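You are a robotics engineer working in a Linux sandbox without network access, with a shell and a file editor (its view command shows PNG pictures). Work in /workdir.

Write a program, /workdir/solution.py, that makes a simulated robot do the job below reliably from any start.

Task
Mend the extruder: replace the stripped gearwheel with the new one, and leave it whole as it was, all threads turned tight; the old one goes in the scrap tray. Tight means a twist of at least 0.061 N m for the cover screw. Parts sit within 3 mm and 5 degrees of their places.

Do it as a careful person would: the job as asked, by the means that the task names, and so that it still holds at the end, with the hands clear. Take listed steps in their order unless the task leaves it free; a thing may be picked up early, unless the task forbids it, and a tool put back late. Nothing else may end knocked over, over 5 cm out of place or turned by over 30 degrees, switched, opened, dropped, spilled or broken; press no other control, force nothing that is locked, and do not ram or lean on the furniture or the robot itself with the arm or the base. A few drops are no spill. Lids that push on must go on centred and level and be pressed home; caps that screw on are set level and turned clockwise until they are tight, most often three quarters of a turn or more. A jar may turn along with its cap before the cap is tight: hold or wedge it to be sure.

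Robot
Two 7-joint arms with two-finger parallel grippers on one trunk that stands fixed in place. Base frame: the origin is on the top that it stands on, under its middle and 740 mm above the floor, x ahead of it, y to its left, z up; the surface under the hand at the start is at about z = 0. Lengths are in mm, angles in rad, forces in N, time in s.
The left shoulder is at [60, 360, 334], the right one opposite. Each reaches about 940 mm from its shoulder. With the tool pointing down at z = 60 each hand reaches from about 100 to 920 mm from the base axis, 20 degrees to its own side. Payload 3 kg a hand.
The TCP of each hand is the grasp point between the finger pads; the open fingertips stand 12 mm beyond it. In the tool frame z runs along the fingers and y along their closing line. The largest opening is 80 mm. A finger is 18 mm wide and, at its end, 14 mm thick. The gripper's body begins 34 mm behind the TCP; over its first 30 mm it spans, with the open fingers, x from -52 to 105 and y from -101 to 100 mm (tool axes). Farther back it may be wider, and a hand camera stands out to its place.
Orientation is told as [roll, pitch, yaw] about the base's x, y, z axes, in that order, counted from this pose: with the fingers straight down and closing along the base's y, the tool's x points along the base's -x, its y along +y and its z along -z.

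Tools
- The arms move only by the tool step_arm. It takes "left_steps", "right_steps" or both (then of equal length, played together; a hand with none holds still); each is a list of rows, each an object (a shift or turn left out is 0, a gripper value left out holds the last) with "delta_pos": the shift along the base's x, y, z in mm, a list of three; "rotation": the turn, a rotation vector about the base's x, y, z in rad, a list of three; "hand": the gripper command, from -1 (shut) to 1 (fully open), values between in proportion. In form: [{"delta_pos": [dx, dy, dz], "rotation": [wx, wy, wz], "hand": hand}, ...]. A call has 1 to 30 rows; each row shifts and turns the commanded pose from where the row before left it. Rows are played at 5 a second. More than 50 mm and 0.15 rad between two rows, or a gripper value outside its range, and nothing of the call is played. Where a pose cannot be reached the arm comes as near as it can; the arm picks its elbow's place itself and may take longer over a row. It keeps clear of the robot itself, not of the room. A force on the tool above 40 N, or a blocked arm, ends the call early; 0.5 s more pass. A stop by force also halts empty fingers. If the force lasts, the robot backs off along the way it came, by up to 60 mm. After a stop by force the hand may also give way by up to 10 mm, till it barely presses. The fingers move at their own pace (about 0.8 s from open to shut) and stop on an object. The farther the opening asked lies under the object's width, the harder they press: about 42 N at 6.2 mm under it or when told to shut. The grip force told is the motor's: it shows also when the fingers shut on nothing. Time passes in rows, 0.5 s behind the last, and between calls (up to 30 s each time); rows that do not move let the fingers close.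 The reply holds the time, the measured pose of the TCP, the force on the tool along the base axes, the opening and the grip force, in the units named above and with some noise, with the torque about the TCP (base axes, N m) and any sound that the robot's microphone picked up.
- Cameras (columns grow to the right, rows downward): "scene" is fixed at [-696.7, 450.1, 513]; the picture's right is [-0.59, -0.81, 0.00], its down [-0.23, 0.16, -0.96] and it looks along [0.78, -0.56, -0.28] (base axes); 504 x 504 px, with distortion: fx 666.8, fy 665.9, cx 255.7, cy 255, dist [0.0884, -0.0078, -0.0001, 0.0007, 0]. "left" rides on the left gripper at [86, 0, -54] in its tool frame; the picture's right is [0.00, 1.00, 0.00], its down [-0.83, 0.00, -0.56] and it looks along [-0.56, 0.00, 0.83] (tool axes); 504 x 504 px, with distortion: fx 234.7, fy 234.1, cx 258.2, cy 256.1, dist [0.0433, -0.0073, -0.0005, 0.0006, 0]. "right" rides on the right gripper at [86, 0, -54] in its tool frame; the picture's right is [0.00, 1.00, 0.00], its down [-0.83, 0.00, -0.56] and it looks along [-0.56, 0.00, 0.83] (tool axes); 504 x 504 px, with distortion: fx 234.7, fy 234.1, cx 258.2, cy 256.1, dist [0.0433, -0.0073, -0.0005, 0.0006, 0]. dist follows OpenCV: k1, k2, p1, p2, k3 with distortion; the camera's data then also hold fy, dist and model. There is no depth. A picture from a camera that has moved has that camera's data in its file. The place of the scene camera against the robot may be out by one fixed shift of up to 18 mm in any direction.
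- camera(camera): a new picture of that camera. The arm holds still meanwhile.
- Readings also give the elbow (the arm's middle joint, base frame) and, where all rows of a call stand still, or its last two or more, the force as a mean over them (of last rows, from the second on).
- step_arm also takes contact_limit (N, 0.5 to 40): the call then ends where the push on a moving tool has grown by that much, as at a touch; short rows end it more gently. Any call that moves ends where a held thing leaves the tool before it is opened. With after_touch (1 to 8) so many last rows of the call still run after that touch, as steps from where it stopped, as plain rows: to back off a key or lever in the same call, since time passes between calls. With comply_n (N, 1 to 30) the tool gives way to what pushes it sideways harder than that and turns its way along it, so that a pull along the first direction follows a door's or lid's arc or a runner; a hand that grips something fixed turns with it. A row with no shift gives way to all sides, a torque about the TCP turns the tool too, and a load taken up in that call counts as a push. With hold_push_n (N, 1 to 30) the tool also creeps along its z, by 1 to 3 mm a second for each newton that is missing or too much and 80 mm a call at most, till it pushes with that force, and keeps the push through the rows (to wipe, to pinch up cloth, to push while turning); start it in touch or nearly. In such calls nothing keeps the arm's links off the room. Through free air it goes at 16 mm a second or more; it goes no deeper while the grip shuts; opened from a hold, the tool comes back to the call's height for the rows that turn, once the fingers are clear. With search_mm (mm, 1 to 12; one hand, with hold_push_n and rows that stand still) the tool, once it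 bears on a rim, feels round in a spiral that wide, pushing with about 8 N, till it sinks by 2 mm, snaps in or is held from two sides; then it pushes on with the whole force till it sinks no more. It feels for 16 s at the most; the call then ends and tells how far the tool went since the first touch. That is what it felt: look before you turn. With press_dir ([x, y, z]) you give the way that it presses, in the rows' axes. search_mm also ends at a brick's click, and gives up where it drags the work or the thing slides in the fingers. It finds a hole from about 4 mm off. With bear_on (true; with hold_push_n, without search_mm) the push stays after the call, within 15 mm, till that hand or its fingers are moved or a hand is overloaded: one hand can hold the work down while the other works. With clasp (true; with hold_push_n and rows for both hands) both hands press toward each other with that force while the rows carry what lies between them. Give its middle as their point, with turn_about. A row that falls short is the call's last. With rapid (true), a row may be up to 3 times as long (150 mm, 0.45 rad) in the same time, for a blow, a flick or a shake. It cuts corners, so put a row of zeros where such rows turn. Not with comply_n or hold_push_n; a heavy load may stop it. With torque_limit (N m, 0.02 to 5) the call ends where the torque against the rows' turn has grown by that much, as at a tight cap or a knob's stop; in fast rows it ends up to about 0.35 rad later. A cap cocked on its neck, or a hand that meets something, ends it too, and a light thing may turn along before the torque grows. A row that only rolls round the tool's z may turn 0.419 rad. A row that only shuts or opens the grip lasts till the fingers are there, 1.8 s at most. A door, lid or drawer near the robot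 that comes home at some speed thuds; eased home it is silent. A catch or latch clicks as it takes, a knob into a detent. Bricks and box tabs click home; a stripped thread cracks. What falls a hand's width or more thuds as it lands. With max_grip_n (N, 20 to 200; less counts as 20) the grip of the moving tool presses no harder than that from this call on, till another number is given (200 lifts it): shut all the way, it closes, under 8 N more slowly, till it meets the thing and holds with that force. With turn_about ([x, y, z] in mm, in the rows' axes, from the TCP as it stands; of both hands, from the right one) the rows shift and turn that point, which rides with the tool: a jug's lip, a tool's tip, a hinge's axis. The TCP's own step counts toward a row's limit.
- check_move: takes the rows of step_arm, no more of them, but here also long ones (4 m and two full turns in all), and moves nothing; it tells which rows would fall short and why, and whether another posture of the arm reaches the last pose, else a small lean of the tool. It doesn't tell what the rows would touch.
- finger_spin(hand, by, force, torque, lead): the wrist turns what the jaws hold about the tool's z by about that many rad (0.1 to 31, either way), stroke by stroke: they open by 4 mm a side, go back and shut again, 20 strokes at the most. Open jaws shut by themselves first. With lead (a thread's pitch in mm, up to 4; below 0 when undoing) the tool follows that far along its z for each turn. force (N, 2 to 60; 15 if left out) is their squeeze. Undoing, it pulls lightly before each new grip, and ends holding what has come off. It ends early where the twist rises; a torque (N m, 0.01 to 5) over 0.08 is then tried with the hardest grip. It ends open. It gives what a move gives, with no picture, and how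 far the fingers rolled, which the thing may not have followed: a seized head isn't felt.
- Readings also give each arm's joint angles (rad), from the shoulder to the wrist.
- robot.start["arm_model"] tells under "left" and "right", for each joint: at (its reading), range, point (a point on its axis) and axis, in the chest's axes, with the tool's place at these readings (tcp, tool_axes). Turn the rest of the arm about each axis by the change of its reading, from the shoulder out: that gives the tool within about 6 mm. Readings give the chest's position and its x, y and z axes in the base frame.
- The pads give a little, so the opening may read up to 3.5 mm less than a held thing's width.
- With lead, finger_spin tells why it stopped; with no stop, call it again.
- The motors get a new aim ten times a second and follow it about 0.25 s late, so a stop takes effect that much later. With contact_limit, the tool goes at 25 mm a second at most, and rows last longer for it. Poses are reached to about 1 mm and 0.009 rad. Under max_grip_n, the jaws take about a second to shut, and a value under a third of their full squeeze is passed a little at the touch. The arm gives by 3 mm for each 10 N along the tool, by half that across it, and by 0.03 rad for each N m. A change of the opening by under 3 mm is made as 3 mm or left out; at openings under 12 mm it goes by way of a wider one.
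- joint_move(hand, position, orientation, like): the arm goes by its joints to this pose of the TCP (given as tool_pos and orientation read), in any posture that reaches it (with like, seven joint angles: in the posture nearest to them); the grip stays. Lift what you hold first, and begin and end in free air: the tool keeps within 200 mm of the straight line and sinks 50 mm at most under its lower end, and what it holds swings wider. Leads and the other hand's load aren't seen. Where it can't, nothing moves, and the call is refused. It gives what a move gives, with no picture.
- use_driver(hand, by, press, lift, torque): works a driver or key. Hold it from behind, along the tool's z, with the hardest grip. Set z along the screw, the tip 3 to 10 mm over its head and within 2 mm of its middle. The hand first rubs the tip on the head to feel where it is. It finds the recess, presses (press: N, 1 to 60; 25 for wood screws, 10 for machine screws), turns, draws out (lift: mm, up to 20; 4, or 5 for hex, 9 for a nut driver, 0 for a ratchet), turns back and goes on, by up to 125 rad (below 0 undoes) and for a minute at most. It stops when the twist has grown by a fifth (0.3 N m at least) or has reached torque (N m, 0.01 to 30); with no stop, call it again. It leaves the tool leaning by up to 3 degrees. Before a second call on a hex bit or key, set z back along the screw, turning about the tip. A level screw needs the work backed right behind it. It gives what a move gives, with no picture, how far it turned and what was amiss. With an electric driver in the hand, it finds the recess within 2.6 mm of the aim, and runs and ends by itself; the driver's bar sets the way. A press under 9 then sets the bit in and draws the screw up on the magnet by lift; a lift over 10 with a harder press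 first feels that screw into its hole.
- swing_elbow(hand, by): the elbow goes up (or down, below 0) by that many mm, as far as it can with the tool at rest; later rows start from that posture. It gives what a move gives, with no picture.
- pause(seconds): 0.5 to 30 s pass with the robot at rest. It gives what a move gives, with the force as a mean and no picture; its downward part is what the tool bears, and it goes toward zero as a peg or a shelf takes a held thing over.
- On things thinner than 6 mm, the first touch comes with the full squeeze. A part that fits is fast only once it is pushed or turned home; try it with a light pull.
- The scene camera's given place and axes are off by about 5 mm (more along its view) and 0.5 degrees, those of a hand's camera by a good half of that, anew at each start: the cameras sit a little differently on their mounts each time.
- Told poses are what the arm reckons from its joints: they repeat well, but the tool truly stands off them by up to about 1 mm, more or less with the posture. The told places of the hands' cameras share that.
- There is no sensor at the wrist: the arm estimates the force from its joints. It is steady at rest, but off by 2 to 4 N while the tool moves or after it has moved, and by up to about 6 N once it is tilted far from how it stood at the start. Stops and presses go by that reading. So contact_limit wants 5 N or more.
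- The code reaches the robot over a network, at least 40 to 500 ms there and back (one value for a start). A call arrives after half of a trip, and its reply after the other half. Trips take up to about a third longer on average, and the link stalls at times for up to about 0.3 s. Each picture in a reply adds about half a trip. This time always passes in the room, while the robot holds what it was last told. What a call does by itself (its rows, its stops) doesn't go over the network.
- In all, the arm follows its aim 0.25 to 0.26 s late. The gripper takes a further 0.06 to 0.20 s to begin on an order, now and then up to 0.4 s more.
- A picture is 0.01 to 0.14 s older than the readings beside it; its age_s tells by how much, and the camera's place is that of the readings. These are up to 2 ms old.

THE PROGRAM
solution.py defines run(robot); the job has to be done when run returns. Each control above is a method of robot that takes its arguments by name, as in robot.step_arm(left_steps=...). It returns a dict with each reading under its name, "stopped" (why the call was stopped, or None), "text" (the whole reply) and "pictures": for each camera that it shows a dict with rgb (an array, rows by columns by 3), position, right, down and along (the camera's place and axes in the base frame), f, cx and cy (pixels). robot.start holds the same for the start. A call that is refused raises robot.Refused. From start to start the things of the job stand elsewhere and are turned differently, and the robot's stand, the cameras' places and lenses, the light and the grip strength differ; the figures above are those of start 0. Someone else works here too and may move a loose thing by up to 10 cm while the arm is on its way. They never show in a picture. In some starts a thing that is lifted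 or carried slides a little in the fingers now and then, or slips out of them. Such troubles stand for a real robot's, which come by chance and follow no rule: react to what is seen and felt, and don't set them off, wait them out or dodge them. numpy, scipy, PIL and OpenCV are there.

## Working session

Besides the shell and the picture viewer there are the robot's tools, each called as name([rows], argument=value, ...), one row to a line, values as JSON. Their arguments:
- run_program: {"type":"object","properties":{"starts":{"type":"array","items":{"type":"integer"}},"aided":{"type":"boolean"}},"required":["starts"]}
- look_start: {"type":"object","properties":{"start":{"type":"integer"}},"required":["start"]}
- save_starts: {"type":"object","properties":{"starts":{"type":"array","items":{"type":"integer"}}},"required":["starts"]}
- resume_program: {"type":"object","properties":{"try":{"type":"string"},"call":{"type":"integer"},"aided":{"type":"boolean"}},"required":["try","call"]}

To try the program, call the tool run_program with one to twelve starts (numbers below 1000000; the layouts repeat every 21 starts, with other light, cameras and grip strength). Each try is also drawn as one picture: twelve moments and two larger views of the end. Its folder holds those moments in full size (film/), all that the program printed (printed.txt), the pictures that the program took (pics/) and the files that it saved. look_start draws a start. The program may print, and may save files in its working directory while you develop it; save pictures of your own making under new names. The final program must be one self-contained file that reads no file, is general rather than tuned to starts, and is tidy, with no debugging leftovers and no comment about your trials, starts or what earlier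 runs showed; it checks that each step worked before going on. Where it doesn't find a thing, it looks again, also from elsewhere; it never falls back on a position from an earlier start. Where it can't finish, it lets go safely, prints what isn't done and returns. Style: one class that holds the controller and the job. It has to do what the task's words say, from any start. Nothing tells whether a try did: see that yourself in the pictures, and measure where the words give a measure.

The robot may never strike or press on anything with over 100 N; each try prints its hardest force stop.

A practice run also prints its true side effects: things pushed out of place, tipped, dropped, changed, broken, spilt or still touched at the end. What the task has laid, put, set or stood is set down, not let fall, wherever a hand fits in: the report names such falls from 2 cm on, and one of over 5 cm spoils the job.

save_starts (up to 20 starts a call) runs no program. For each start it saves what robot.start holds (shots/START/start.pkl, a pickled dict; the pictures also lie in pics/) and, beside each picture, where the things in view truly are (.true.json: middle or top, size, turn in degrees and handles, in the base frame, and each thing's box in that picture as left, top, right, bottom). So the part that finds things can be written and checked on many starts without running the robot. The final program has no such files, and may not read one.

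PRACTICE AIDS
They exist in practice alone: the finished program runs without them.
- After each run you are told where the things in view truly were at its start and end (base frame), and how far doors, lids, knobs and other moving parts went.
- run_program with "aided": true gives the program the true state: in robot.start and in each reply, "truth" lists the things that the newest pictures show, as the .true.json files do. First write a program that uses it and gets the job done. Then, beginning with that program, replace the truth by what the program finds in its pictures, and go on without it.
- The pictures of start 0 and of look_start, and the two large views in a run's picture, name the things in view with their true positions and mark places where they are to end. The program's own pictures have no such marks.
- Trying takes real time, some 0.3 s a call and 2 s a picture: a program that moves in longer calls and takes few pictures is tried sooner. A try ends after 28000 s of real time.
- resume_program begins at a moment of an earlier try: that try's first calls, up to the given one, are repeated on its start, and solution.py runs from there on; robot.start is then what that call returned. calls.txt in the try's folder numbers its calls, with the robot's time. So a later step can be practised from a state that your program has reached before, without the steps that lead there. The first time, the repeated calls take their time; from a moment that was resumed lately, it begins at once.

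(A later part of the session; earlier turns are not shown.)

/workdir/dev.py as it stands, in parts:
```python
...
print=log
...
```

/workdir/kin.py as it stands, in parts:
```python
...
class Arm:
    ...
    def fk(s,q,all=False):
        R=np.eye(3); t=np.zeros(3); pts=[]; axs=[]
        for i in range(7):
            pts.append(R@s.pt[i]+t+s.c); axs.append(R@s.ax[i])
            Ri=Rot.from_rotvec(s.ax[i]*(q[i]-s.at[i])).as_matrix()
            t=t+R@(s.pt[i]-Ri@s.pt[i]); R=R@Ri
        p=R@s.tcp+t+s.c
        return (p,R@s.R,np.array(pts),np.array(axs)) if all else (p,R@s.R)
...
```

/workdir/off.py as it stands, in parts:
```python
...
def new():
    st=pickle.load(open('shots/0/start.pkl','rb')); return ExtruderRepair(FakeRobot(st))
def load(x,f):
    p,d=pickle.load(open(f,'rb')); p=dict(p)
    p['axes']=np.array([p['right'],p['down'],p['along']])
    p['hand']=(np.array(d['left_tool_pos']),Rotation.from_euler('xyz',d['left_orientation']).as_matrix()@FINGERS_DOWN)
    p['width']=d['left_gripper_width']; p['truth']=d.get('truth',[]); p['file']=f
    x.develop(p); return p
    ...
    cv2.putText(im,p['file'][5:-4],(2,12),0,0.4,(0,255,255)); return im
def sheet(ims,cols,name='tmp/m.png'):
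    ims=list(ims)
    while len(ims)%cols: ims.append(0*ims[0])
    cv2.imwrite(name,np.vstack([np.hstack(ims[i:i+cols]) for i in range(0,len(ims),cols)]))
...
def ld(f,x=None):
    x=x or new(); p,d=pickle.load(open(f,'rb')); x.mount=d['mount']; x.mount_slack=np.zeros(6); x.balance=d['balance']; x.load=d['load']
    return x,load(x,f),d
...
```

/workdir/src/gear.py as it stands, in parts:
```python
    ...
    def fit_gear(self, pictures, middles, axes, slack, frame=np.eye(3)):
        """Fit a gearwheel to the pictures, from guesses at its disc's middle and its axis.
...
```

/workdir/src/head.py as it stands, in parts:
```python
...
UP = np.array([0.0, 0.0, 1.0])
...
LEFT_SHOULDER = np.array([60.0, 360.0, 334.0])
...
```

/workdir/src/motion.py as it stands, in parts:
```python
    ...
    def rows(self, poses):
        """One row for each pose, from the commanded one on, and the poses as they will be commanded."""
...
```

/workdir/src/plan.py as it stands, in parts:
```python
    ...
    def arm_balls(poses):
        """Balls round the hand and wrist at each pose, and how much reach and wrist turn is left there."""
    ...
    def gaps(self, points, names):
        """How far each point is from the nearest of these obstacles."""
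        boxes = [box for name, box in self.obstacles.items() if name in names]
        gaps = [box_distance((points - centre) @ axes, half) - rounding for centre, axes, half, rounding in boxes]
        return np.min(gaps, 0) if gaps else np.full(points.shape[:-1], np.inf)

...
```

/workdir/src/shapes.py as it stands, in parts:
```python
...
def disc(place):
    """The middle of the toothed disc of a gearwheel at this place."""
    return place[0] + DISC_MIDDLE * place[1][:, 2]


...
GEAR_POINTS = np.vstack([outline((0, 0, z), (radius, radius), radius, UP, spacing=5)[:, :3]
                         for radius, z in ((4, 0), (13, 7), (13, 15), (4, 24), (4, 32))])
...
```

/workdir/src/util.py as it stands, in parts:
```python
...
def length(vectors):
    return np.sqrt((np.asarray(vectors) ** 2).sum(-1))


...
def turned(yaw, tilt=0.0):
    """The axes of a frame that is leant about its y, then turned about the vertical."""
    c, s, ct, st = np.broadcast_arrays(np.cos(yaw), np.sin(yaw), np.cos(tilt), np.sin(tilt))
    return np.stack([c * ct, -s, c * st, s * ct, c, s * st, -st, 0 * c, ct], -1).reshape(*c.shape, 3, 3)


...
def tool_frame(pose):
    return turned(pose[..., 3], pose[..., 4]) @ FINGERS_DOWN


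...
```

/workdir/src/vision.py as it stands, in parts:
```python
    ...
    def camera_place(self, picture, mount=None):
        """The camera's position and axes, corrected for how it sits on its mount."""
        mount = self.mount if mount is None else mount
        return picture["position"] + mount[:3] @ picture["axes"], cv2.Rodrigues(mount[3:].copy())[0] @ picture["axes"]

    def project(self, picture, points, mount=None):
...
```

```bash
cd /workdir && grep -v 'survey\|fit  =\|search' runs/050_start117/log.txt | sed -E 's/ +/ /g' | cut -c1-230 | tail -75 | head -62
```

```text
 around red[242.67,-406.12] lea[507.45,-208.68] tra[248.46,-54.59]
approach = [374.22,-43.97,53.04,-3.0,0.6] 
pic19 call 71 t=115.9 [374.1,-43.7,53.2,-2.99,0.6] w=37.1
approach = [394.7,-45.41,65.83,-2.8,0.2] 
pic20 call 74 t=117.9 [394.7,-45.4,66.1,-2.79,0.2] w=37.1
approach = [384.67,-66.07,53.04,-2.4,0.6] 
pic21 call 77 t=120.0 [384.5,-66.4,52.9,-2.39,0.6] w=37.1
approach = [394.7,-45.41,65.83,-2.8,0.2] 
pic22 call 80 t=122.1 [395.1,-45.6,66.0,-2.79,0.2] w=37.1
fit_gear = (<[409.5,-41.4,12.1] [-0.0,84.2,-0.5]> 1.15) 
CASE [425.0, -41.0, 14.0] 83 <[409.5,-41.4,12.1] [-0.0,84.2,-0.5]> 1.1475009622231576
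> grip_gear call 80 t=122.1 
 approach = [418.88,-41.51,21.09,-0.01,-0.2] 
 pic23 call 84 t=132.6 [418.8,-41.5,48.9,-0.0,-0.2] w=43.0
 fit_gear = (<[409.6,-41.7,12.1] [-0.0,84.2,-0.5]> 1.11) 
 fit_gear = (<[409.5,-41.5,12.1] [-0.0,84.0,-0.5]> 1.13) 
 lower ([418.9,-41.57,21.08,-0.01,-0.2]) = 0.12 
 hold = True 
 pic24 call 87 t=139.0 [419.0,-41.6,21.1,-0.0,-0.2] w=24.1 new[425,-42,14]y97t83
 fit_gear = (<[407.9,-41.8,12.9] [-0.0,82.2,-0.1]> 1.77) 
 sight_held_gear = [1.54,6.56,1.63] 
grip_gear = True cpu 4
> set_aside call 89 t=142.2 
 ! call 91 t=149.2 step_arm {'stopped': 'stopped in row 17 (left hand): the arm was blocked (forearm on something outside); the commanded pose is now the measured one', 'hardest press of base, trunk or arm so far': '36 N'} [355.0,
 ! call 93 t=150.9 step_arm {'hardest press of base, trunk or arm so far': '36 N'} [343.9, -96.4, 45.7] [0.8, -0.2, 0.7]
 approach = [342.06,-97.03,20.71,-1.57,-0.44] 
 pic25 call 94 t=150.9 [343.9,-96.4,45.7,-1.57,-0.44] w=24.1 new[344,-104,40]y19t69 tra[250,-61,13]y-92t0
 fit_gear = (<[343.4,-88.8,34.7] [0.0,66.3,-90.1]> 2.21) 
 sight_held_gear = [0.56,6.99,1.6] 
 see_held_gear () = False 
 ! call 95 t=152.6 step_arm {'stopped': 'stopped in row 3 (left hand): the arm was blocked (forearm on something outside); the commanded pose is now the measured one', 'hardest press of base, trunk or arm so far': '44 N'} [347.0, 
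 lower ([343.95,-96.4,20.71,-1.57,-0.44] 8 12) = 26.19 
 ! call 96 t=154.1 step_arm {'hardest press of base, trunk or arm so far': '44 N'} [346.7, -98.8, 71.0] [-0.6, -1.4, -0.1]
 ! call 97 t=154.1 check_move {'left hand would fall short': 'row 4, 5 (row 4: joint 5, 6 at its end (1 is at the shoulder); short by 10.0 mm and 0.157 rad; another posture of the arm reaches the last pose)'}
 ! call 98 t=154.1 check_move {'left hand would fall short': 'row 4, 5, 6, 7, 8, 9, 10, 11, 12, 13, 14, 15, 16 (row 4: joint 5, 6 at its end (1 is at the shoulder); short by 3.0 mm and 0.087 rad; another posture of the arm reaches
 ! call 99 t=154.1 check_move {'left hand would fall short': 'row 5, 6, 7, 8, 9, 10, 11, 12, 13, 14, 15, 16, 17, 18 (row 5: joint 5, 6 at its end (1 is at the shoulder); short by 7.0 mm and 0.192 rad; another posture of the arm re
 ! call 100 t=154.1 check_move {'left hand would fall short': 'row 6, 7, 8, 9, 10, 11, 12, 13, 14, 15, 16, 17, 18, 19 (row 6: joint 5, 6 at its end (1 is at the shoulder); short by 9.0 mm and 0.262 rad; another posture of the arm 
 ! call 101 t=154.1 check_move {'left hand would fall short': 'row 5, 6, 7, 8, 9, 10, 11, 12, 13, 14, 15, 16, 17, 18, 19, 20 (row 5: joint 6, 7 at its end (1 is at the shoulder); short by 7.0 mm and 0.192 rad; another posture of t
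 ! call 102 t=154.1 check_move {'left hand would fall short': 'row 4 (row 4: joint 5, 6 at its end (1 is at the shoulder); short by 5.0 mm and 0.052 rad; another posture of the arm reaches the last pose)'}
 ! call 103 t=154.1 check_move {'left hand would fall short': 'row 6, 7, 8, 9, 10, 11, 12, 13 (row 6: joint 5, 6 at its end (1 is at the shoulder); short by 16.0 mm and 0.14 rad; another posture of the arm reaches the last pose)'}
 ! call 104 t=154.1 check_move {'left hand would fall short': 'row 6, 7, 8, 9, 10, 11, 12, 13, 14, 15 (row 6: joint 5, 6 at its end (1 is at the shoulder); short by 16.0 mm and 0.14 rad; another posture of the arm reaches the last
 ! call 105 t=154.1 check_move {'left hand would fall short': 'row 6, 7, 8, 9, 10, 11, 12, 13, 14, 15, 16, 17 (row 6: joint 5, 6 at its end (1 is at the shoulder); short by 11.0 mm and 0.087 rad; another posture of the arm reaches
 ! call 106 t=154.1 check_move {'left hand would fall short': 'row 6, 7, 8, 9, 10, 11, 12, 13, 14, 15, 16, 17, 18 (row 6: joint 5, 6 at its end (1 is at the shoulder); short by 5.0 mm and 0.052 rad; another posture of the arm reac
 ! call 107 t=154.1 check_move {'left hand would fall short': 'row 5, 6, 7, 8, 9, 10, 11, 12, 13, 14, 15 (row 5: joint 5, 6 at its end (1 is at the shoulder); short by 13.0 mm and 0.157 rad; another posture of the arm reaches the 
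 ! call 108 t=154.1 check_move {'left hand would fall short': 'row 5, 6, 7, 8, 9, 10, 11, 12, 13, 14, 15, 16, 17 (row 5: joint 5, 6 at its end (1 is at the shoulder); short by 8.0 mm and 0.105 rad; another posture of the arm reach
 ! call 109 t=154.1 check_move {'left hand would fall short': 'row 6, 7, 8, 9, 10, 11, 12, 13, 14, 15, 16, 17, 18, 19 (row 6: joint 5, 6 at its end (1 is at the shoulder); short by 18.0 mm and 0.209 rad; another posture of the arm
 ! call 110 t=154.1 check_move {'left hand would fall short': 'row 5, 6, 7, 8, 9, 10, 11, 12, 13, 14, 15, 16, 17, 18, 19, 20, 21, 22, 23 (row 5: joint 6, 7 at its end (1 is at the shoulder); short by 22.0 mm and 0.0 rad; another p
 ! call 111 t=154.1 check_move {'left hand would fall short': 'row 4, 5, 6, 7, 8, 9, 10, 11, 12, 13, 14, 15, 16, 17, 18, 19, 20 (row 4: joint 5, 6 at its end (1 is at the shoulder); short by 6.0 mm and 0.017 rad; another posture o
 ! call 112 t=154.1 check_move {'left hand would fall short': 'row 3, 4, 5, 6, 7, 8, 9, 10, 11, 12, 13, 14, 15, 16, 17, 18 (row 3: joint 5, 6 at its end (1 is at the shoulder); short by 6.0 mm and 0.105 rad; another posture of the
 ! call 113 t=154.1 check_move {'left hand would fall short': 'row 6, 7, 8, 9, 10, 11, 12, 13, 14, 15, 16, 17, 18, 19 (row 6: joint 5, 6 at its end (1 is at the shoulder); short by 6.0 mm and 0.14 rad; another posture of the arm r
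 ! call 114 t=154.1 check_move {'left hand would fall short': 'row 3, 4, 5, 6, 7, 8, 9, 10, 11, 12, 13, 14, 15, 16, 17 (row 3: joint 5, 6 at its end (1 is at the shoulder); short by 7.0 mm and 0.105 rad; another posture of the arm
 ! call 115 t=154.1 check_move {'left hand would fall short': 'row 6, 7, 8 (row 6: joint 6, 7 at its end (1 is at the shoulder); short by 23.0 mm and 0.017 rad; another posture of the arm reaches the last pose)'}
 ! call 116 t=154.1 check_move {'left hand would fall short': 'row 6, 7, 8, 9 (row 6: joint 6, 7 at its end (1 is at the shoulder); short by 21.0 mm and 0.0 rad; another posture of the arm reaches the last pose)'}
 ! call 117 t=154.1 check_move {'left hand would fall short': 'row 6, 7, 8, 9, 10 (row 6: joint 6, 7 at its end (1 is at the shoulder); short by 12.0 mm and 0.017 rad; another posture of the arm reaches the last pose)'}
 ! call 118 t=154.1 check_move {'left hand would fall short': 'row 6, 7, 8, 9, 10, 11 (row 6: joint 6, 7 at its end (1 is at the shoulder); short by 12.0 mm and 0.0 rad; another posture of the arm reaches the last pose)'}
 ! call 119 t=154.1 check_move {'left hand would fall short': 'row 5, 6, 7, 8, 9, 10, 11, 12, 13, 14, 15, 16, 17, 18, 19 (row 5: joint 6, 7 at its end (1 is at the shoulder); short by 10.0 mm and 0.07 rad; another posture of the a
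 ! call 120 t=154.1 check_move {'left hand would fall short': 'row 3, 4, 5, 6, 7, 8, 9, 10, 11, 12, 13 (row 3: joint 5, 6 at its end (1 is at the shoulder); short by 8.0 mm and 0.087 rad; another posture of the arm reaches the las
 ! call 121 t=154.1 check_move {'left hand would fall short': 'row 4, 5, 6, 7, 8, 9, 10, 11, 12, 13 (row 4: joint 5, 6 at its end (1 is at the shoulder); short by 10.0 mm and 0.105 rad; another posture of the arm reaches the last 
 ! call 122 t=154.1 check_move {'left hand would fall short': 'row 3, 4, 5, 6 (row 3: joint 5, 6 at its end (1 is at the shoulder); short by 19.0 mm and 0.087 rad; another posture of the arm reaches the last pose)'}
 approach = None cpu 9
Traceback (most recent call last):
 File "solution.py", line 1840, in run
```

View /workdir/runs/050_start117/film.png

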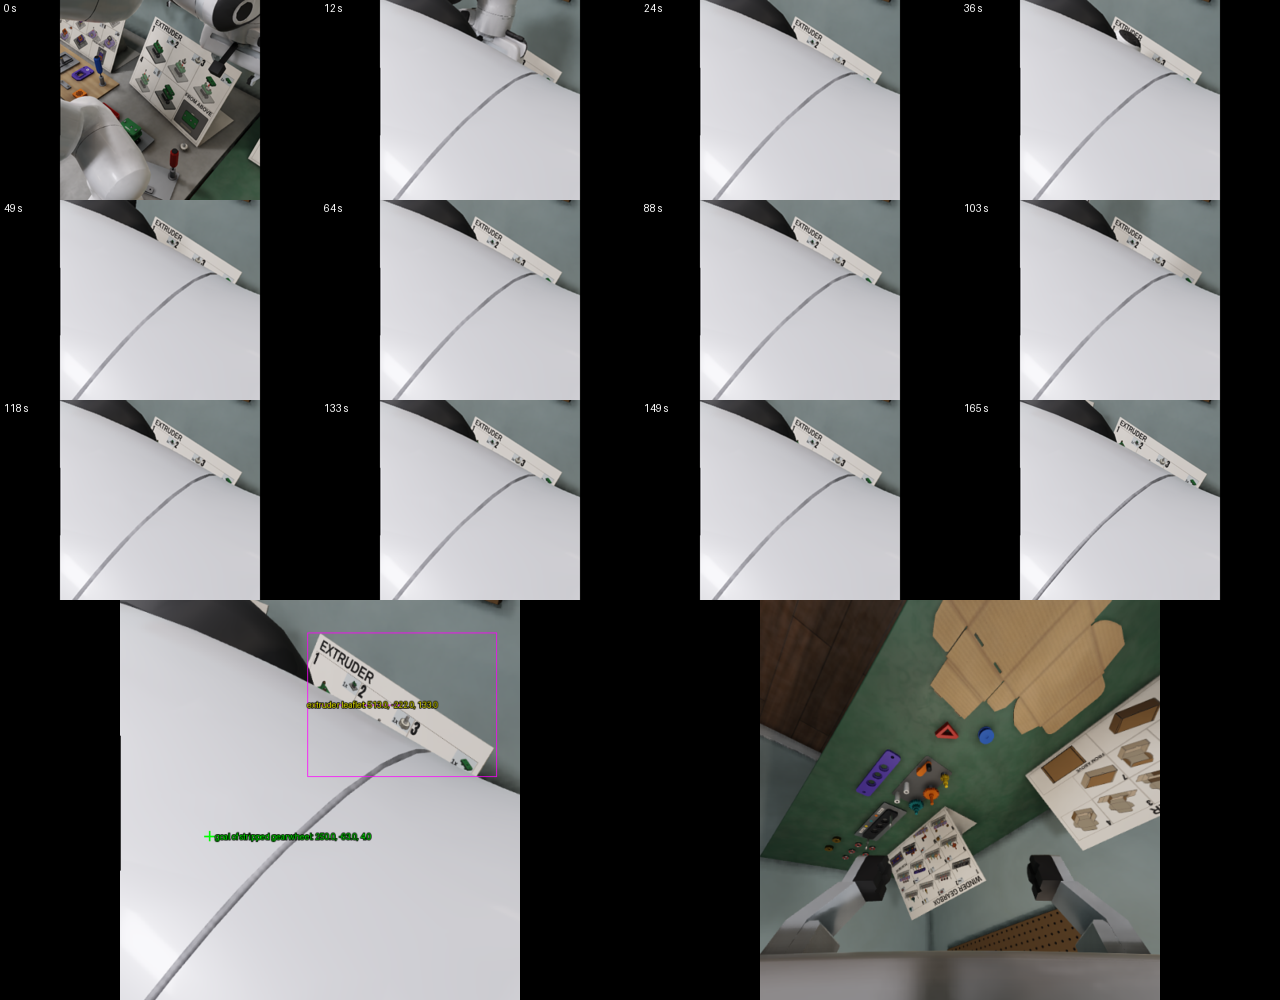

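```bash
cd /workdir && cat > e32.py <<'EOF'
exec(open('off.py').read())
c=pickle.load(open('runs/050_start117/cases.pkl','rb'))[-1]; x=new(); x.obstacles=c['obstacles']
print({k:v[0].round() for k,v in x.obstacles.items()})
P=np.array([[342.06,-97.03,44.7,-1.57,-0.44],[342.06,-97.03,20.7,-1.57,-0.44]])
b,r,s=x.arm_balls(P); print(b[:,-5:],r[-5:])
for k in x.obstacles: print(k,(x.gaps(b,{k})-r).min(1))
for f in sorted(glob.glob('runs/050_start117/p02[45]*.pkl')):
    p,d=pickle.load(open(f,'rb')); print(d['left_tool_pos'],d['left_orientation'],d['left_elbow'],d['left_joint angles'])
EOF
python3 e32.py; cat kin.py | head -40; grep -c "forearm on\|was blocked" runs/0[2-5]*/log.txt | grep -v ':0'
```

```text
{'red driver': array([ 243., -406.,  112.]), 'red driver socket': array([ 243., -406.,   40.]), 'blue driver': array([364.,  91., 112.]), 'blue driver socket': array([364.,  91.,  40.]), 'leaflet': array([ 507., -209.,  120.]), 'tray': array([248., -55.,  13.]), 'base plate': array([ 253., -205.,    2.]), 'body': array([ 253., -205.,   27.]), 'shaft': array([ 253., -210.,   65.]), 'post 0': array([ 253., -178.,   61.]), 'post 1': array([ 253., -232.,   61.]), 'cover': array([ 253., -205.,   71.]), 'screws': array([ 253., -205.,   83.])}
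[[[342.01 -37.4  171.37]
  [342.   -18.23 212.08]
  [341.98   2.64 256.41]
  [266.18  40.86 208.55]
  [248.58 -14.82 234.75]]

 [[342.01 -37.4  147.37]
  [342.   -18.23 188.08]
  [341.98   2.64 232.41]
  [264.58  38.79 185.52]
  [248.82 -17.33 211.94]]] [48. 48. 48. 61. 61.]
red driver [283.44 283.67]
red driver socket [287.19 286.94]
blue driver [53.86 46.94]
blue driver socket [55.32 55.32]
leaflet [32.99 22.12]
tray [29.42 11.9 ]
base plate [63.05 46.91]
body [71.51 66.22]
shaft [107.86 106.76]
post 0 [81.19 79.02]
post 1 [125.99 124.34]
cover [68.18 67.05]
screws [80.53 80.85]
[419.0, -41.6, 21.1] [-0.002, -0.199, -0.002] [205.0, 171.9, 559.0] [0.962, 0.559, -0.134, 2.281, -0.421, 0.188, 1.258]
[343.9, -96.4, 45.7] [0.009, -0.44, -1.573] [243.9, 178.9, 532.9] [0.794, 0.66, -0.052, 2.061, -1.854, -0.356, 1.112]
import numpy as np, pickle
from scipy.spatial.transform import Rotation as Rot
from scipy.optimize import least_squares
R0=np.diag([-1.,1,-1])
def rpy2R(o): return Rot.from_euler('xyz',o).as_matrix()@R0
def down(yaw=0,pitch=0,roll=0):
    return Rot.from_euler('z',yaw).as_matrix()@Rot.from_euler('xy',[roll,pitch]).as_matrix()@R0
class Arm:
    def __init__(s,start,h):
        m=start['arm_model'][h]
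        s.at=np.array(m['at']); s.rng=np.array(m['range']); s.pt=np.array(m['point']); s.ax=np.array(m['axis'])
        s.ax/=np.linalg.norm(s.ax,axis=1)[:,None]
        s.tcp=np.array(m['tcp']); s.R=np.array(m['tool_axes']).T
        s.c=np.array(start['chest position'])
    def fk(s,q,all=False):
        R=np.eye(3); t=np.zeros(3); pts=[]; axs=[]
        for i in range(7):
            pts.append(R@s.pt[i]+t+s.c); axs.append(R@s.ax[i])
            Ri=Rot.from_rotvec(s.ax[i]*(q[i]-s.at[i])).as_matrix()
            t=t+R@(s.pt[i]-Ri@s.pt[i]); R=R@Ri
        p=R@s.tcp+t+s.c
        return (p,R@s.R,np.array(pts),np.array(axs)) if all else (p,R@s.R)
    def ik(s,p,R,q0,n=100,margin=0.03):
        q=np.array(q0,float); lo=s.rng[:,0]+margin; hi=s.rng[:,1]-margin
        for it in range(n):
            a,B,P,A=s.fk(q,True)
            e=np.r_[(p-a)/300,Rot.from_matrix(R@B.T).as_rotvec()]
            if np.abs(e).max()<1e-3: return q,True
            J=np.vstack([np.cross(A,a-P).T/300,A.T])
            for k in range(2):
                dq=J.T@np.linalg.solve(J@J.T+1e-3*np.eye(6),e)
                bl=((q<=lo+1e-6)&(dq<0))|((q>=hi-1e-6)&(dq>0))
                if not bl.any(): break
                J[:,bl]=0
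            dq*=min(1,0.3/np.abs(dq).max())
            q=np.clip(q+dq,lo,hi)
        return q,False
if __name__=='__main__':
    st=pickle.load(open('shots/0/start.pkl','rb'))
    rs=np.random.RandomState(0)
runs/041_start84/log.txt:4
runs/049_start116/log.txt:1
runs/050_start117/log.txt:2
```

```bash
cd /workdir && grep -B3 -A2 "forearm on\|was blocked" runs/041_start84/log.txt runs/049_start116/log.txt | sed -E 's/ +/ /g' | cut -c1-330 | head -40; cat > e33.py <<'EOF'
from kin import *
np.set_printoptions(suppress=True,precision=1,linewidth=170)
st=pickle.load(open('shots/0/start.pkl','rb')); A=Arm(st,'left')
p,R,P,Ax=A.fk([0.794, 0.66, -0.052, 2.061, -1.854, -0.356, 1.112],True); print(p); print(P); print(A.rng.T)
EOF
python3 e33.py
```

```text
runs/041_start84/log.txt- fit = (<[253.0,-305.3,106.3] [0.0,0.0,-90.2]> [0.0]) 
runs/041_start84/log.txt- lift_off_cover = True 
runs/041_start84/log.txt- > set_aside call 190 t=291.1 
runs/041_start84/log.txt: ! call 192 t=299.2 step_arm {'stopped': "stopped in row 18 (left hand): the arm was blocked (arm near the robot's body); the commanded pose is now the measured one"} [166.5, -51.1, 45.5] [0.2, 0.7, -0.9]
runs/041_start84/log.txt: ! call 194 t=300.9 step_arm {'stopped': "stopped in row 5 (left hand): the arm was blocked (arm near the robot's body); the commanded pose is now the measured one"} [156.5, -46.7, 61.7] [-0.6, 0.9, -0.1]
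runs/041_start84/log.txt: ! call 196 t=304.2 step_arm {'stopped': "stopped in row 11 (left hand): the arm was blocked (arm near the robot's body); the commanded pose is now the measured one"} [132.9, -26.3, 56.9] [0.6, -0.1, 0.9]
runs/041_start84/log.txt: ! call 198 t=307.9 step_arm {'stopped': "stopped in row 14 (left hand): the arm was blocked (arm near the robot's body); the commanded pose is now the measured one"} [145.8, -59.8, 45.4] [0.3, 1.4, -1.7]
runs/041_start84/log.txt- approach = [141.95,-154.2,14.86,-3.93,-0.19] 
runs/041_start84/log.txt- pic19 call 201 t=314.3 [141.9,-153.2,39.2,-3.93,-0.19] w=39.4 cov[142,-154,33]y135t0 scr[161,-173,38]y-95t0 scr[123,-135,38]y13t0
--
runs/049_start116/log.txt- pic89 call 335 t=529.9 [157.3,-40.7,49.9,-3.79,0.2] w=37.4
runs/049_start116/log.txt- fit_gear = (<[157.6,-40.3,-0.1] [0.0,0.0,0.0]> 2.24) 
runs/049_start116/log.txt- fit_gear = (<[158.1,-40.8,0.4] [0.0,0.0,0.0]> 1.76) 
runs/049_start116/log.txt: ! call 336 t=533.5 step_arm {'stopped': "stopped in row 5 (left hand): the arm was blocked (arm near the robot's body); the commanded pose is now the measured one"} [157.3, -40.6, 37.0] [3.1, -0.8, -0.7]
runs/049_start116/log.txt- lower ([157.36,-40.17,21.96,-3.8,0.2]) = 15.04 
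runs/049_start116/log.txt-grip_gear = False cpu 6
[343.1 -96.1  45.1]
[[ 60.  360.  333.8]
 [ 60.  360.  333.8]
 [195.9 221.8 583.5]
 [244.5 178.5 533. ]
 [421.   27.  216.4]
 [421.   27.  216.4]
 [342.5 -53.7 135.6]]
[[-2.9 -1.7 -2.9  0.1 -2.9 -0.6 -3.6]
 [ 2.9  1.7  2.9  3.   2.9  3.1  2.1]]
```

```bash
cd /workdir && cat > e34.py <<'EOF'
exec(open('off.py').read())
from kin import Arm
st=pickle.load(open('shots/0/start.pkl','rb')); A=Arm(st,'left'); x=new(); rows=[]
for f in sorted(glob.glob('runs/0[345][0-9]_*/p*.pkl')):
    if f<'runs/037': continue
    p,d=pickle.load(open(f,'rb')); q=d['left_joint angles']; pose=np.array([[*d['left_tool_pos'],d['yaw'],d['left_orientation'][1]]])
    t,R,P,_=A.fk(q,True); w=P[4]+(np.array(d['left_tool_pos'])-t)
    b,r,s=x.arm_balls(pose); m=b[0,-2:].mean(0)
    along=tool_frame(pose)[:,:,2]; span=pose[:,:3]-207*along-LEFT_SHOULDER
    elbow=0.44*span+np.sqrt(np.maximum(326**2-(0.44*(length(span)-80))**2,3600))[:,None]*UP; i=elbow-span; perp=length(i-(i*along).sum(1)[:,None]*along)[0]
    rows.append((perp,length(m-w),q[5],q[4],*pose[0],f))
pickle.dump(rows,open('tmp/wr.pkl','wb'))
R=np.array([r[:-1] for r in rows]); print(len(R))
for a,b in ((0,100),(100,130),(130,160),(160,190),(190,220),(220,260),(260,300),(300,500)):
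    k=(R[:,0]>=a)&(R[:,0]<b)
    if k.any(): print(a,b,k.sum(),np.percentile(R[k,1],[50,90,99,100]),R[k,2].min())
for r in sorted(rows,key=lambda r:-r[1])[:14]: print(np.array(r[:-1]),r[-1][5:])
EOF
python3 e34.py
```

```text
3883
0 100 47 [ 57.18 100.34 105.72 106.22] -0.279
100 130 15 [61.29 78.46 91.22 93.21] -0.403
130 160 34 [ 60.26  93.54 107.95 108.6 ] -0.248
160 190 21 [ 35.32  79.43 146.3  162.97] -0.356
190 220 49 [39.29 87.01 94.16 94.44] 0.017
220 260 142 [ 30.65  67.56 117.78 194.81] 0.188
260 300 395 [ 26.45  60.24  85.7  132.57] 0.082
300 500 3180 [ 18.51  45.6   69.34 164.75] 0.19
[257.54 194.81   1.17  -0.38 290.1  -54.   403.7   -1.02  -0.04] 049_start113/p042_survey.pkl
[ 377.04  164.75    1.08   -0.48  299.3  -296.8   359.5    -1.03   -0.09] 049_start113/p043_survey.pkl
[165.71 162.97  -0.36  -1.85 343.9  -96.4   45.7   -1.57  -0.44] 050_start117/p025_sight_held_gear.pkl
[ 275.42  132.57    1.      0.72   20.4  -138.5    48.4    -1.85   -0.01] 049_start113/p051_grip_gear.pkl
[ 335.45  126.76    1.73   -0.72  259.8  -177.9   387.9    -4.13   -0.09] 049_start113/p044_survey.pkl
[ 335.45  126.76    1.73   -0.72  259.8  -177.9   387.9    -4.13   -0.09] 049_start113/p045_run.pkl
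[ 335.45  126.76    1.73   -0.72  259.8  -177.9   387.9    -4.13   -0.09] 049_start113/p046_run.pkl
[259.52 121.85   1.4    0.83 290.8  -59.8  379.5   -1.02  -0.04] 049_start113/p052_survey.pkl
[ 230.59  111.93    0.46   -1.38   64.   -216.3    46.5    -2.35   -0.44] 049_start104/p028_sight_held_gear.pkl
[ 247.47  109.12    0.73   -1.5   104.4  -207.     65.2    -2.38   -0.44] 049_start113/p040_sight_held_gear.pkl
[138.16 108.6    0.36  -1.5  155.4  -12.    69.9   -1.8   -0.2 ] 050_start111/p064_run.pkl
[ 378.05  107.66    1.16    0.74  299.3  -299.9   344.7    -1.03   -0.09] 049_start113/p053_survey.pkl
[138.85 106.65   0.29  -1.45 155.5  -11.    69.9   -1.8   -0.2 ] 050_start111/p066_run.pkl
[  85.12  106.22    0.12   -1.74  241.8  -269.9    99.1    -4.39    0.6 ] 041_start82/p021_see_gear.pkl
```

```bash
cd /workdir && for s in 104 111; do echo == $s; grep -v 'fit  =\|search' runs/050_start$s/log.txt | sed -E 's/ +/ /g; s/\{.left hand would fall short.: .row [0-9, ]*//' | cut -c1-170 | grep -B36 Traceback | uniq -c -f5 | cut -c5-; done
```

```text
== 104
  2  ! call 212 t=549.5 check_move (row 8: the arm would meet the robot's body; short by 1.0 mm and 0.052 rad; another posture of the arm reaches the last pose)"}
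  1  ! call 214 t=549.5 check_move (row 10: the arm would meet the robot's body; short by 3.0 mm and 0.244 rad; another posture of the arm reaches the last pose)"}
  1  ! call 215 t=549.5 check_move (row 11: the arm would meet the robot's body; short by 3.0 mm and 0.244 rad; another posture of the arm reaches the last pose)"}
  1  ! call 216 t=549.5 check_move (row 11: the arm would meet the robot's body; short by 2.0 mm and 0.192 rad; another posture of the arm reaches the last pose)"}
  1  ! call 217 t=549.5 check_move (row 11: the arm would meet the robot's body; short by 2.0 mm and 0.175 rad; another posture of the arm reaches the last pose)"}
  1  ! call 218 t=549.5 check_move (row 12: the arm would meet the robot's body; short by 2.0 mm and 0.122 rad; another posture of the arm reaches the last pose
  1  ! call 219 t=549.5 check_move (row 13: the arm would meet the robot's body; short by 2.0 mm and 0.122 rad; another posture of the arm reaches the last pose
  1  ! call 220 t=549.5 check_move (row 8: the arm would meet the robot's body; short by 20.0 mm and 0.157 rad; another posture of the arm reaches the last pose)"}
  1  ! call 221 t=549.5 check_move (row 8: the arm would meet the robot's body; short by 2.0 mm and 0.122 rad; another posture of the arm reaches the last pose)"}
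  1  ! call 222 t=549.5 check_move (row 5: the arm would meet the robot's body; short by 1.0 mm and 0.105 rad; no clear posture reaches the last pose from here; it does with 
  1  ! call 223 t=549.5 check_move (row 7: the arm would meet the robot's body; short by 4.0 mm and 0.122 rad; another posture of the arm reaches the last pose)"}
  2  ! call 224 t=549.5 check_move (row 11: the arm would meet the robot's body; short by 1.0 mm and 0.07 rad; another posture of the arm reaches the last pose)"}
  1  ! call 226 t=549.5 check_move (row 12: the arm would meet the robot's body; short by 1.0 mm and 0.07 rad; another posture of the arm reaches the last pose)
  1  ! call 227 t=549.5 check_move (row 13: the arm would meet the robot's body; short by 1.0 mm and 0.07 rad; another posture of the arm reaches the last pose)
  1  ! call 228 t=549.5 check_move (row 8: the arm would meet the robot's body; short by 1.0 mm and 0.122 rad; another posture of the arm reaches the last pose)"}
  1  ! call 229 t=549.5 check_move (row 8: the arm would meet the robot's body; short by 1.0 mm and 0.07 rad; another posture of the arm reaches the last pose)"}
  1  ! call 230 t=549.5 check_move (row 11: the arm would meet the robot's body; short by 4.0 mm and 0.244 rad; another posture of the arm reaches the last pose)"}
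  1  ! call 231 t=549.5 check_move (row 8: the arm would meet the robot's body; short by 5.0 mm and 0.122 rad; another posture of the arm reaches the last pose)"}
  1  ! call 232 t=549.5 check_move (row 10: the arm would meet the robot's body; short by 2.0 mm and 0.192 rad; no clear posture reaches the last pose from here; it does with
  1  ! call 233 t=549.5 check_move (row 11: the arm would meet the robot's body; short by 2.0 mm and 0.192 rad; no clear posture reaches the last pose from here; it does with
  1  ! call 234 t=549.5 check_move (row 6: the arm would meet the robot's body; short by 2.0 mm and 0.105 rad; no clear posture reaches the last pose from here; it does wit
  1  ! call 235 t=549.5 check_move (row 5: the arm would meet the robot's body; short by 2.0 mm and 0.122 rad; no clear posture reaches the last pose from here; it does with
  1  ! call 236 t=549.5 check_move (row 8: the arm would meet the robot's body; short by 4.0 mm and 0.122 rad; no clear posture reaches the last pose from here; it does with 
  1  ! call 237 t=549.5 check_move (row 3: the arm would meet the other arm; short by 12.0 mm and 0.035 rad; no clear posture reaches the last pose from here; it does with th
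  1  ! call 238 t=549.5 check_move (row 8: the arm would meet the robot's body; short by 5.0 mm and 0.122 rad; no clear posture reaches the last pose from here; it does with 
  1  ! call 239 t=549.5 check_move (row 5: the arm would meet the robot's body; short by 3.0 mm and 0.192 rad; no clear posture reaches the last pose from here; it does with
  2  approach = None cpu 7
  1 > survey call 239 t=549.5 
  1  ! call 240 t=549.5 check_move (row 6: the arm would meet the other arm; short by 14.0 mm and 0.017 rad; another posture of the arm reaches the last
  1  ! call 241 t=549.5 check_move (row 10: the arm would meet the other arm; short by 14.0 mm and 0.07 rad; another posture of the 
  1  ! call 242 t=549.5 check_move (row 13: the arm would meet the other arm; short by 29.0 mm and 0.087 rad; another posture of the arm rea
  1  ! call 243 t=549.5 check_move (row 16: the arm would meet the other arm; short by 13.0 mm and 0.07 rad; another posture of the arm reaches the last pose)'}
  1  pic40 call 246 t=617.1 [259.6,-179.9,380.2,-3.1,0.34] w=42.9
  1 Traceback (most recent call last):
== 111
  1  ! call 393 t=831.5 check_move (row 7: the arm would meet the other arm; short by 15.0 mm and 0.017 rad; another posture of the arm reaches
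  1  ! call 394 t=831.5 check_move (row 8: the arm would meet the other arm; short by 10.0 mm and 0.017 rad; another posture of the arm re
  1 approach = None cpu 59
  1 pic93 call 395 t=831.5 [259.8,-179.7,380.4,-3.09,0.35] w=42.8
  1  ! call 396 t=831.5 check_move (row 7: the arm would meet the other arm; short by 15.0 mm and 0.122 rad; no clear posture reach
  1  ! call 397 t=831.5 check_move (row 12: the arm would meet the other arm; short by 14.0 mm and 0.14 rad; no clear posture reaches the last p
  1  ! call 398 t=831.5 check_move (row 7: the arm would meet the other arm; short by 25.0 mm and 0.192 rad; another posture of the arm
  1  ! call 399 t=831.5 check_move (row 9: the arm would meet the other arm; short by 18.0 mm and 0.017 rad; another posture of the arm reaches the last pose
  1  ! call 400 t=831.5 check_move (row 11: the arm would meet the other arm; short by 20.0 mm and 0.035 rad; another posture of the arm reaches the last po
  1  ! call 401 t=831.5 check_move (row 11: the arm would meet the other arm; short by 10.0 mm and 0.07 rad; another posture of the arm reaches 
  1  ! call 402 t=831.5 check_move (row 11: the arm would meet the other arm; short by 10.0 mm and 0.017 rad; another posture of the arm reaches the las
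  1 approach = None cpu 85
  1 pic94 call 403 t=831.5 [259.8,-179.7,380.4,-3.09,0.35] w=42.8
  1 fit_gear = (<[-60.1,-207.3,1.0] [0.0,37.6,78.5]> 0.21) 
  1 CASE [-59.0, -199.0, 14.0] 36 <[-60.1,-207.3,1.0] [0.0,37.6,78.5]> 0.2093978900871042
  1 > grip_gear call 403 t=831.5 
  1  ! call 405 t=1010.8 check_move (row 7: the arm would meet the other arm; short by 19.0 mm and 0.087 rad; another posture of the arm
  1  ! call 406 t=1010.8 check_move (row 8: the arm would meet the other arm; short by 21.0 mm and 0.087 rad; another posture of the ar
  1  ! call 407 t=1010.8 check_move (row 17: the arm would meet the other arm; short by 30.0 mm and 0.0 rad; another posture of the arm reaches the last pose)'}
  1  ! call 408 t=1010.8 check_move (row 17: the arm would meet the other arm; short by 14.0 mm and 0.0 rad; another posture of the arm reaches the last pose)'}
  1  approach = [-58.8,-200.72,17.68,-1.46,-0.0] cpu 17
  1  pic95 call 412 t=1037.4 [-59.1,-200.6,45.5,-1.45,-0.0] w=42.8
  1  fit_gear = (<[-60.5,-209.8,1.0] [0.0,37.6,78.5]> 0.48) 
  1  fit_gear = (<[-59.4,-207.0,0.5] [0.0,39.0,76.8]> 0.50) cpu 3
  2  lower ([-57.8,-200.28,17.01,-1.46,-0.0]) = -0.61 
  1  pic96 call 415 t=1044.4 [-57.6,-200.5,16.6,-1.45,-0.0] w=23.8 new[-60,-199,14]y-45t35
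  1  fit_gear = (<[-56.5,-210.1,-0.2] [0.0,30.3,96.7]> 0.61) 
  2  sight_held_gear = None 
  1 > set_aside call 417 t=1048.5 
  1  ! call 418 t=1048.5 check_move (row 10: the arm would meet the other arm; short by 23.0 mm and 0.017 rad; another posture of the arm reaches
  1  ! call 419 t=1048.5 check_move (row 6: the arm would meet the other arm; short by 26.0 mm and 0.052 rad; another posture of the arm reaches the last pos
  1  ! call 420 t=1048.5 check_move (row 9: the arm would meet the other arm; short by 28.0 mm and 0.087 rad; another posture of the a
  1  ! call 421 t=1048.5 check_move (row 7: the arm would meet the other arm; short by 16.0 mm and 0.052 rad; another posture of
  2  approach = None cpu 78
```

```bash
cd /workdir && cat > ds.py <<'EOF'
# dataset of gear pictures with true poses (grouped by unchanged truth)
exec(open('off.py').read())
import multiprocessing as mp
def slim(x,p,centre,half=110):
    c=np.round(x.project(p,centre)).astype(int); o=np.clip(c-half,0,504-2*half); sl=np.s_[o[1]:o[1]+2*half,o[0]:o[0]+2*half]
    pos,axes=x.camera_place(p)
    return dict(position=pos,axes=axes,f=p['f'],fy=p.get('fy',p['f']),cx=p['cx']-o[0],cy=p['cy']-o[1],dist=p.get('dist',np.zeros(5)),image=p['image'][sl].astype(np.float16),clear=p['clear'][sl].astype(np.uint8),file=p['file'],hand=p['hand'])
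def do(run):
    x=new(); cases={}; others=[]
    for f in sorted(glob.glob(run+'/p[0-9][0-9][0-9]_*.pkl')):
        tag=f.split('/')[-1][5:-4]
        if tag not in('see_gear','grip_gear','run'): continue
        try: x,p,d=ld(f,x)
        except Exception as e: continue
        if not p['truth']: continue
        pos,axes=x.camera_place(p); hit=False
        for t in p['truth']:
            if 'gearwheel' in t['name'] and 'tilt' in t:
                c=np.array(t['centre'],float); uv=x.project(p,c)
                if length(c-pos)<300 and (length(uv-[252,252])<90 or tag=='grip_gear' and length(c-p['hand'][0])<60):
                    cases.setdefault((t['name'],*t['centre'],t['tilt'],t['yaw']),[]).append((p,slim(x,p,c),tag)); hit=True
        if not hit and tag=='see_gear':
            others.append(slim(x,p,pos+135*axes[2],130))
    out=[]
    for key,ps in cases.items():
        h=np.arange(0,2*np.pi,0.1) if key[4]>3 else np.zeros(1); ax=turned(h,np.radians(key[4])*(key[4]>3)+0*h)[:,:,2]
        uniq=[]
        for q in ps:
            if all(length(q[0]['position']-u[0]['position'])>6 for u in uniq): uniq.append(q)
        place,s=x.fit_gear([q[0] for q in uniq[:6]],np.array(key[1:4])-4.6*ax,ax,[.5,.5,.5]+[.02*(key[4]>3)]*3)
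        out.append(dict(key=key,run=run,place=place,score=s,pics=[q[1] for q in uniq],tags=[q[2] for q in uniq]))
    return out,others
if __name__=='__main__':
    runs=[r for r in sorted(glob.glob('runs/*')) if r>='runs/026' and glob.glob(r+'/p001_*.pkl')]
    with mp.Pool(2) as pool: R=pool.map(do,runs,1)
    C=[c for r in R for c in r[0]]; O=[o for r in R for o in r[1]]
    pickle.dump((C,O),open('tmp/ds.pkl','wb')); print(len(C),sum(len(c['pics']) for c in C),sum(c['key'][4]>15 for c in C),len(O))
EOF
export OMP_NUM_THREADS=1 OPENBLAS_NUM_THREADS=1; time python3 ds.py
```

```text
322 1012 62 164
real	4m5.837s
user	7m18.771s
sys	0m33.992s
```

```bash
cd /workdir && cat > gl.py <<'EOF'
# experiments on the gear score
exec(open('off.py').read())
import multiprocessing as mp
C,O=pickle.load(open('tmp/ds.pkl','rb'))
X=new()
def full(p): return {**p,'image':np.float32(p['image']),'clear':np.float32(p['clear'])}
def spot(p):
    d=p['axes'][2]; return p['position']+d*(11-p['position'][2])/d[2]
def neg_cases(rs,per=1):
    N=[]; i=0
    while i<len(O)-1:
        a,b=O[i],O[i+1]
        if a['file'].split('/')[1]==b['file'].split('/')[1] and length(spot(a)-spot(b))<8: N.append(([a,b],spot(a),'O')); i+=2
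        else: i+=1
    for c in C:
        ps=[p for p,t in zip(c['pics'],c['tags']) if t!='grip_gear'][:2]
        if len(ps)<2: continue
        for _ in range(per):
            a=rs.uniform(0,6.3); N.append((ps,disc(c['place'])+rs.uniform(28,40)*np.array([np.cos(a),np.sin(a),0]),'near',disc(c['place'])))
    return N
def show(items,name='tmp/m.png',cols=10,half=42,s=2):
    ims=[]
    for p,place,text in items:
        uv=X.project(p,(GEAR_POINTS@place[1].T+place[0])[::2]); c=np.round(X.project(p,place[0]+15*place[1][:,2])).astype(int)
        im=cv2.getRectSubPix(np.uint8(np.clip(np.float32(p['image'])*1.15,0,255))[...,::-1].copy(),(2*half+1,2*half+1),(float(c[0]),float(c[1]))); im=cv2.resize(im,None,fx=s,fy=s,interpolation=cv2.INTER_CUBIC)
        for u,v in (uv-c+half+0.5)*s-0.5: cv2.circle(im,(int(u),int(v)),0,(255,0,255),-1)
        cv2.putText(im,text,(2,11),0,0.38,(0,255,255)); cv2.putText(im,p['file'][5:].replace('start','')[:13],(2,im.shape[0]-3),0,0.35,(0,255,0)); ims.append(im)
    sheet(ims,cols,name)
EOF
cat > e35.py <<'EOF'
exec(open('gl.py').read())
T=[(i,c) for i,c in enumerate(C) if c['key'][4]>3]; T.sort(key=lambda t:t[1]['score'])
print([(i,c['key'][4],round(c['score'],2),len(c['pics'])) for i,c in T])
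it=[]
for i,c in T[:30]:
    for p in (c['pics']*3)[:3] if len(c['pics'])<4 else [c['pics'][k] for k in (1,2,-1)]: it.append((p,c['place'],f"{i} t{c['key'][4]} {c['score']:.2f}"))
show(it,cols=9)
U=sorted([c['score'] for c in C if c['key'][4]<=3]); print(np.round(U[:30],2))
EOF
python3 e35.py
```

```text
[(289, 120, np.float64(0.46), 9), (254, 36, np.float64(0.51), 22), (241, 120, np.float64(0.54), 4), (305, 120, np.float64(0.8), 4), (239, 90, np.float64(0.8), 22), (33, 120, np.float64(0.83), 20), (315, 90, np.float64(0.83), 3), (173, 36, np.float64(0.85), 1), (284, 36, np.float64(0.88), 5), (299, 35, np.float64(0.89), 1), (286, 101, np.float64(0.9), 5), (287, 36, np.float64(0.95), 3), (59, 35, np.float64(1.0), 6), (8, 35, np.float64(1.0), 1), (280, 36, np.float64(1.03), 3), (269, 120, np.float64(1.04), 3), (37, 120, np.float64(1.11), 11), (307, 83, np.float64(1.13), 3), (36, 120, np.float64(1.19), 3), (265, 36, np.float64(1.22), 5), (45, 36, np.float64(1.27), 5), (301, 35, np.float64(1.28), 1), (300, 36, np.float64(1.28), 1), (174, 36, np.float64(1.35), 1), (294, 36, np.float64(1.36), 5), (314, 134, np.float64(1.36), 5), (268, 120, np.float64(1.37), 3), (256, 120, np.float64(1.43), 4), (82, 36, np.float64(1.44), 4), (258, 120, np.float64(1.46), 2), (309, 36, np.float64(1.46), 5), (291, 36, np.float64(1.47), 5), (282, 36, np.float64(1.48), 4), (263, 36, np.float64(1.49), 7), (321, 36, np.float64(1.51), 4), (248, 36, np.float64(1.52), 5), (298, 36, np.float64(1.52), 1), (247, 31, np.float64(1.53), 5), (83, 36, np.float64(1.58), 3), (262, 31, np.float64(1.58), 5), (257, 120, np.float64(1.61), 4), (303, 36, np.float64(1.61), 1), (253, 36, np.float64(1.61), 1), (271, 36, np.float64(1.62), 5), (312, 36, np.float64(1.62), 4), (46, 36, np.float64(1.63), 3), (311, 36, np.float64(1.73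), 1), (250, 36, np.float64(1.75), 6), (11, 36, np.float64(1.81), 2), (319, 36, np.float64(1.86), 1), (266, 36, np.float64(1.89), 5), (318, 35, np.float64(1.89), 1), (296, 120, np.float64(1.91), 3), (316, 36, np.float64(1.93), 1), (297, 36, np.float64(1.94), 3), (292, 36, np.float64(1.96), 4), (277, 31, np.float64(1.98), 4), (10, 36, np.float64(2.1), 1), (320, 35, np.float64(2.12), 1), (9, 36, np.float64(2.14), 1), (317, 35, np.float64(2.17), 1), (302, 36, np.float64(2.24), 1)]
[-0.    0.23  0.32  0.38  0.47  0.55  0.6   0.64  1.04  1.08  1.16  1.17  1.18  1.18  1.2   1.21  1.21  1.22  1.23  1.24  1.25  1.25  1.28  1.29  1.29  1.3   1.31  1.31
  1.32  1.32]
```

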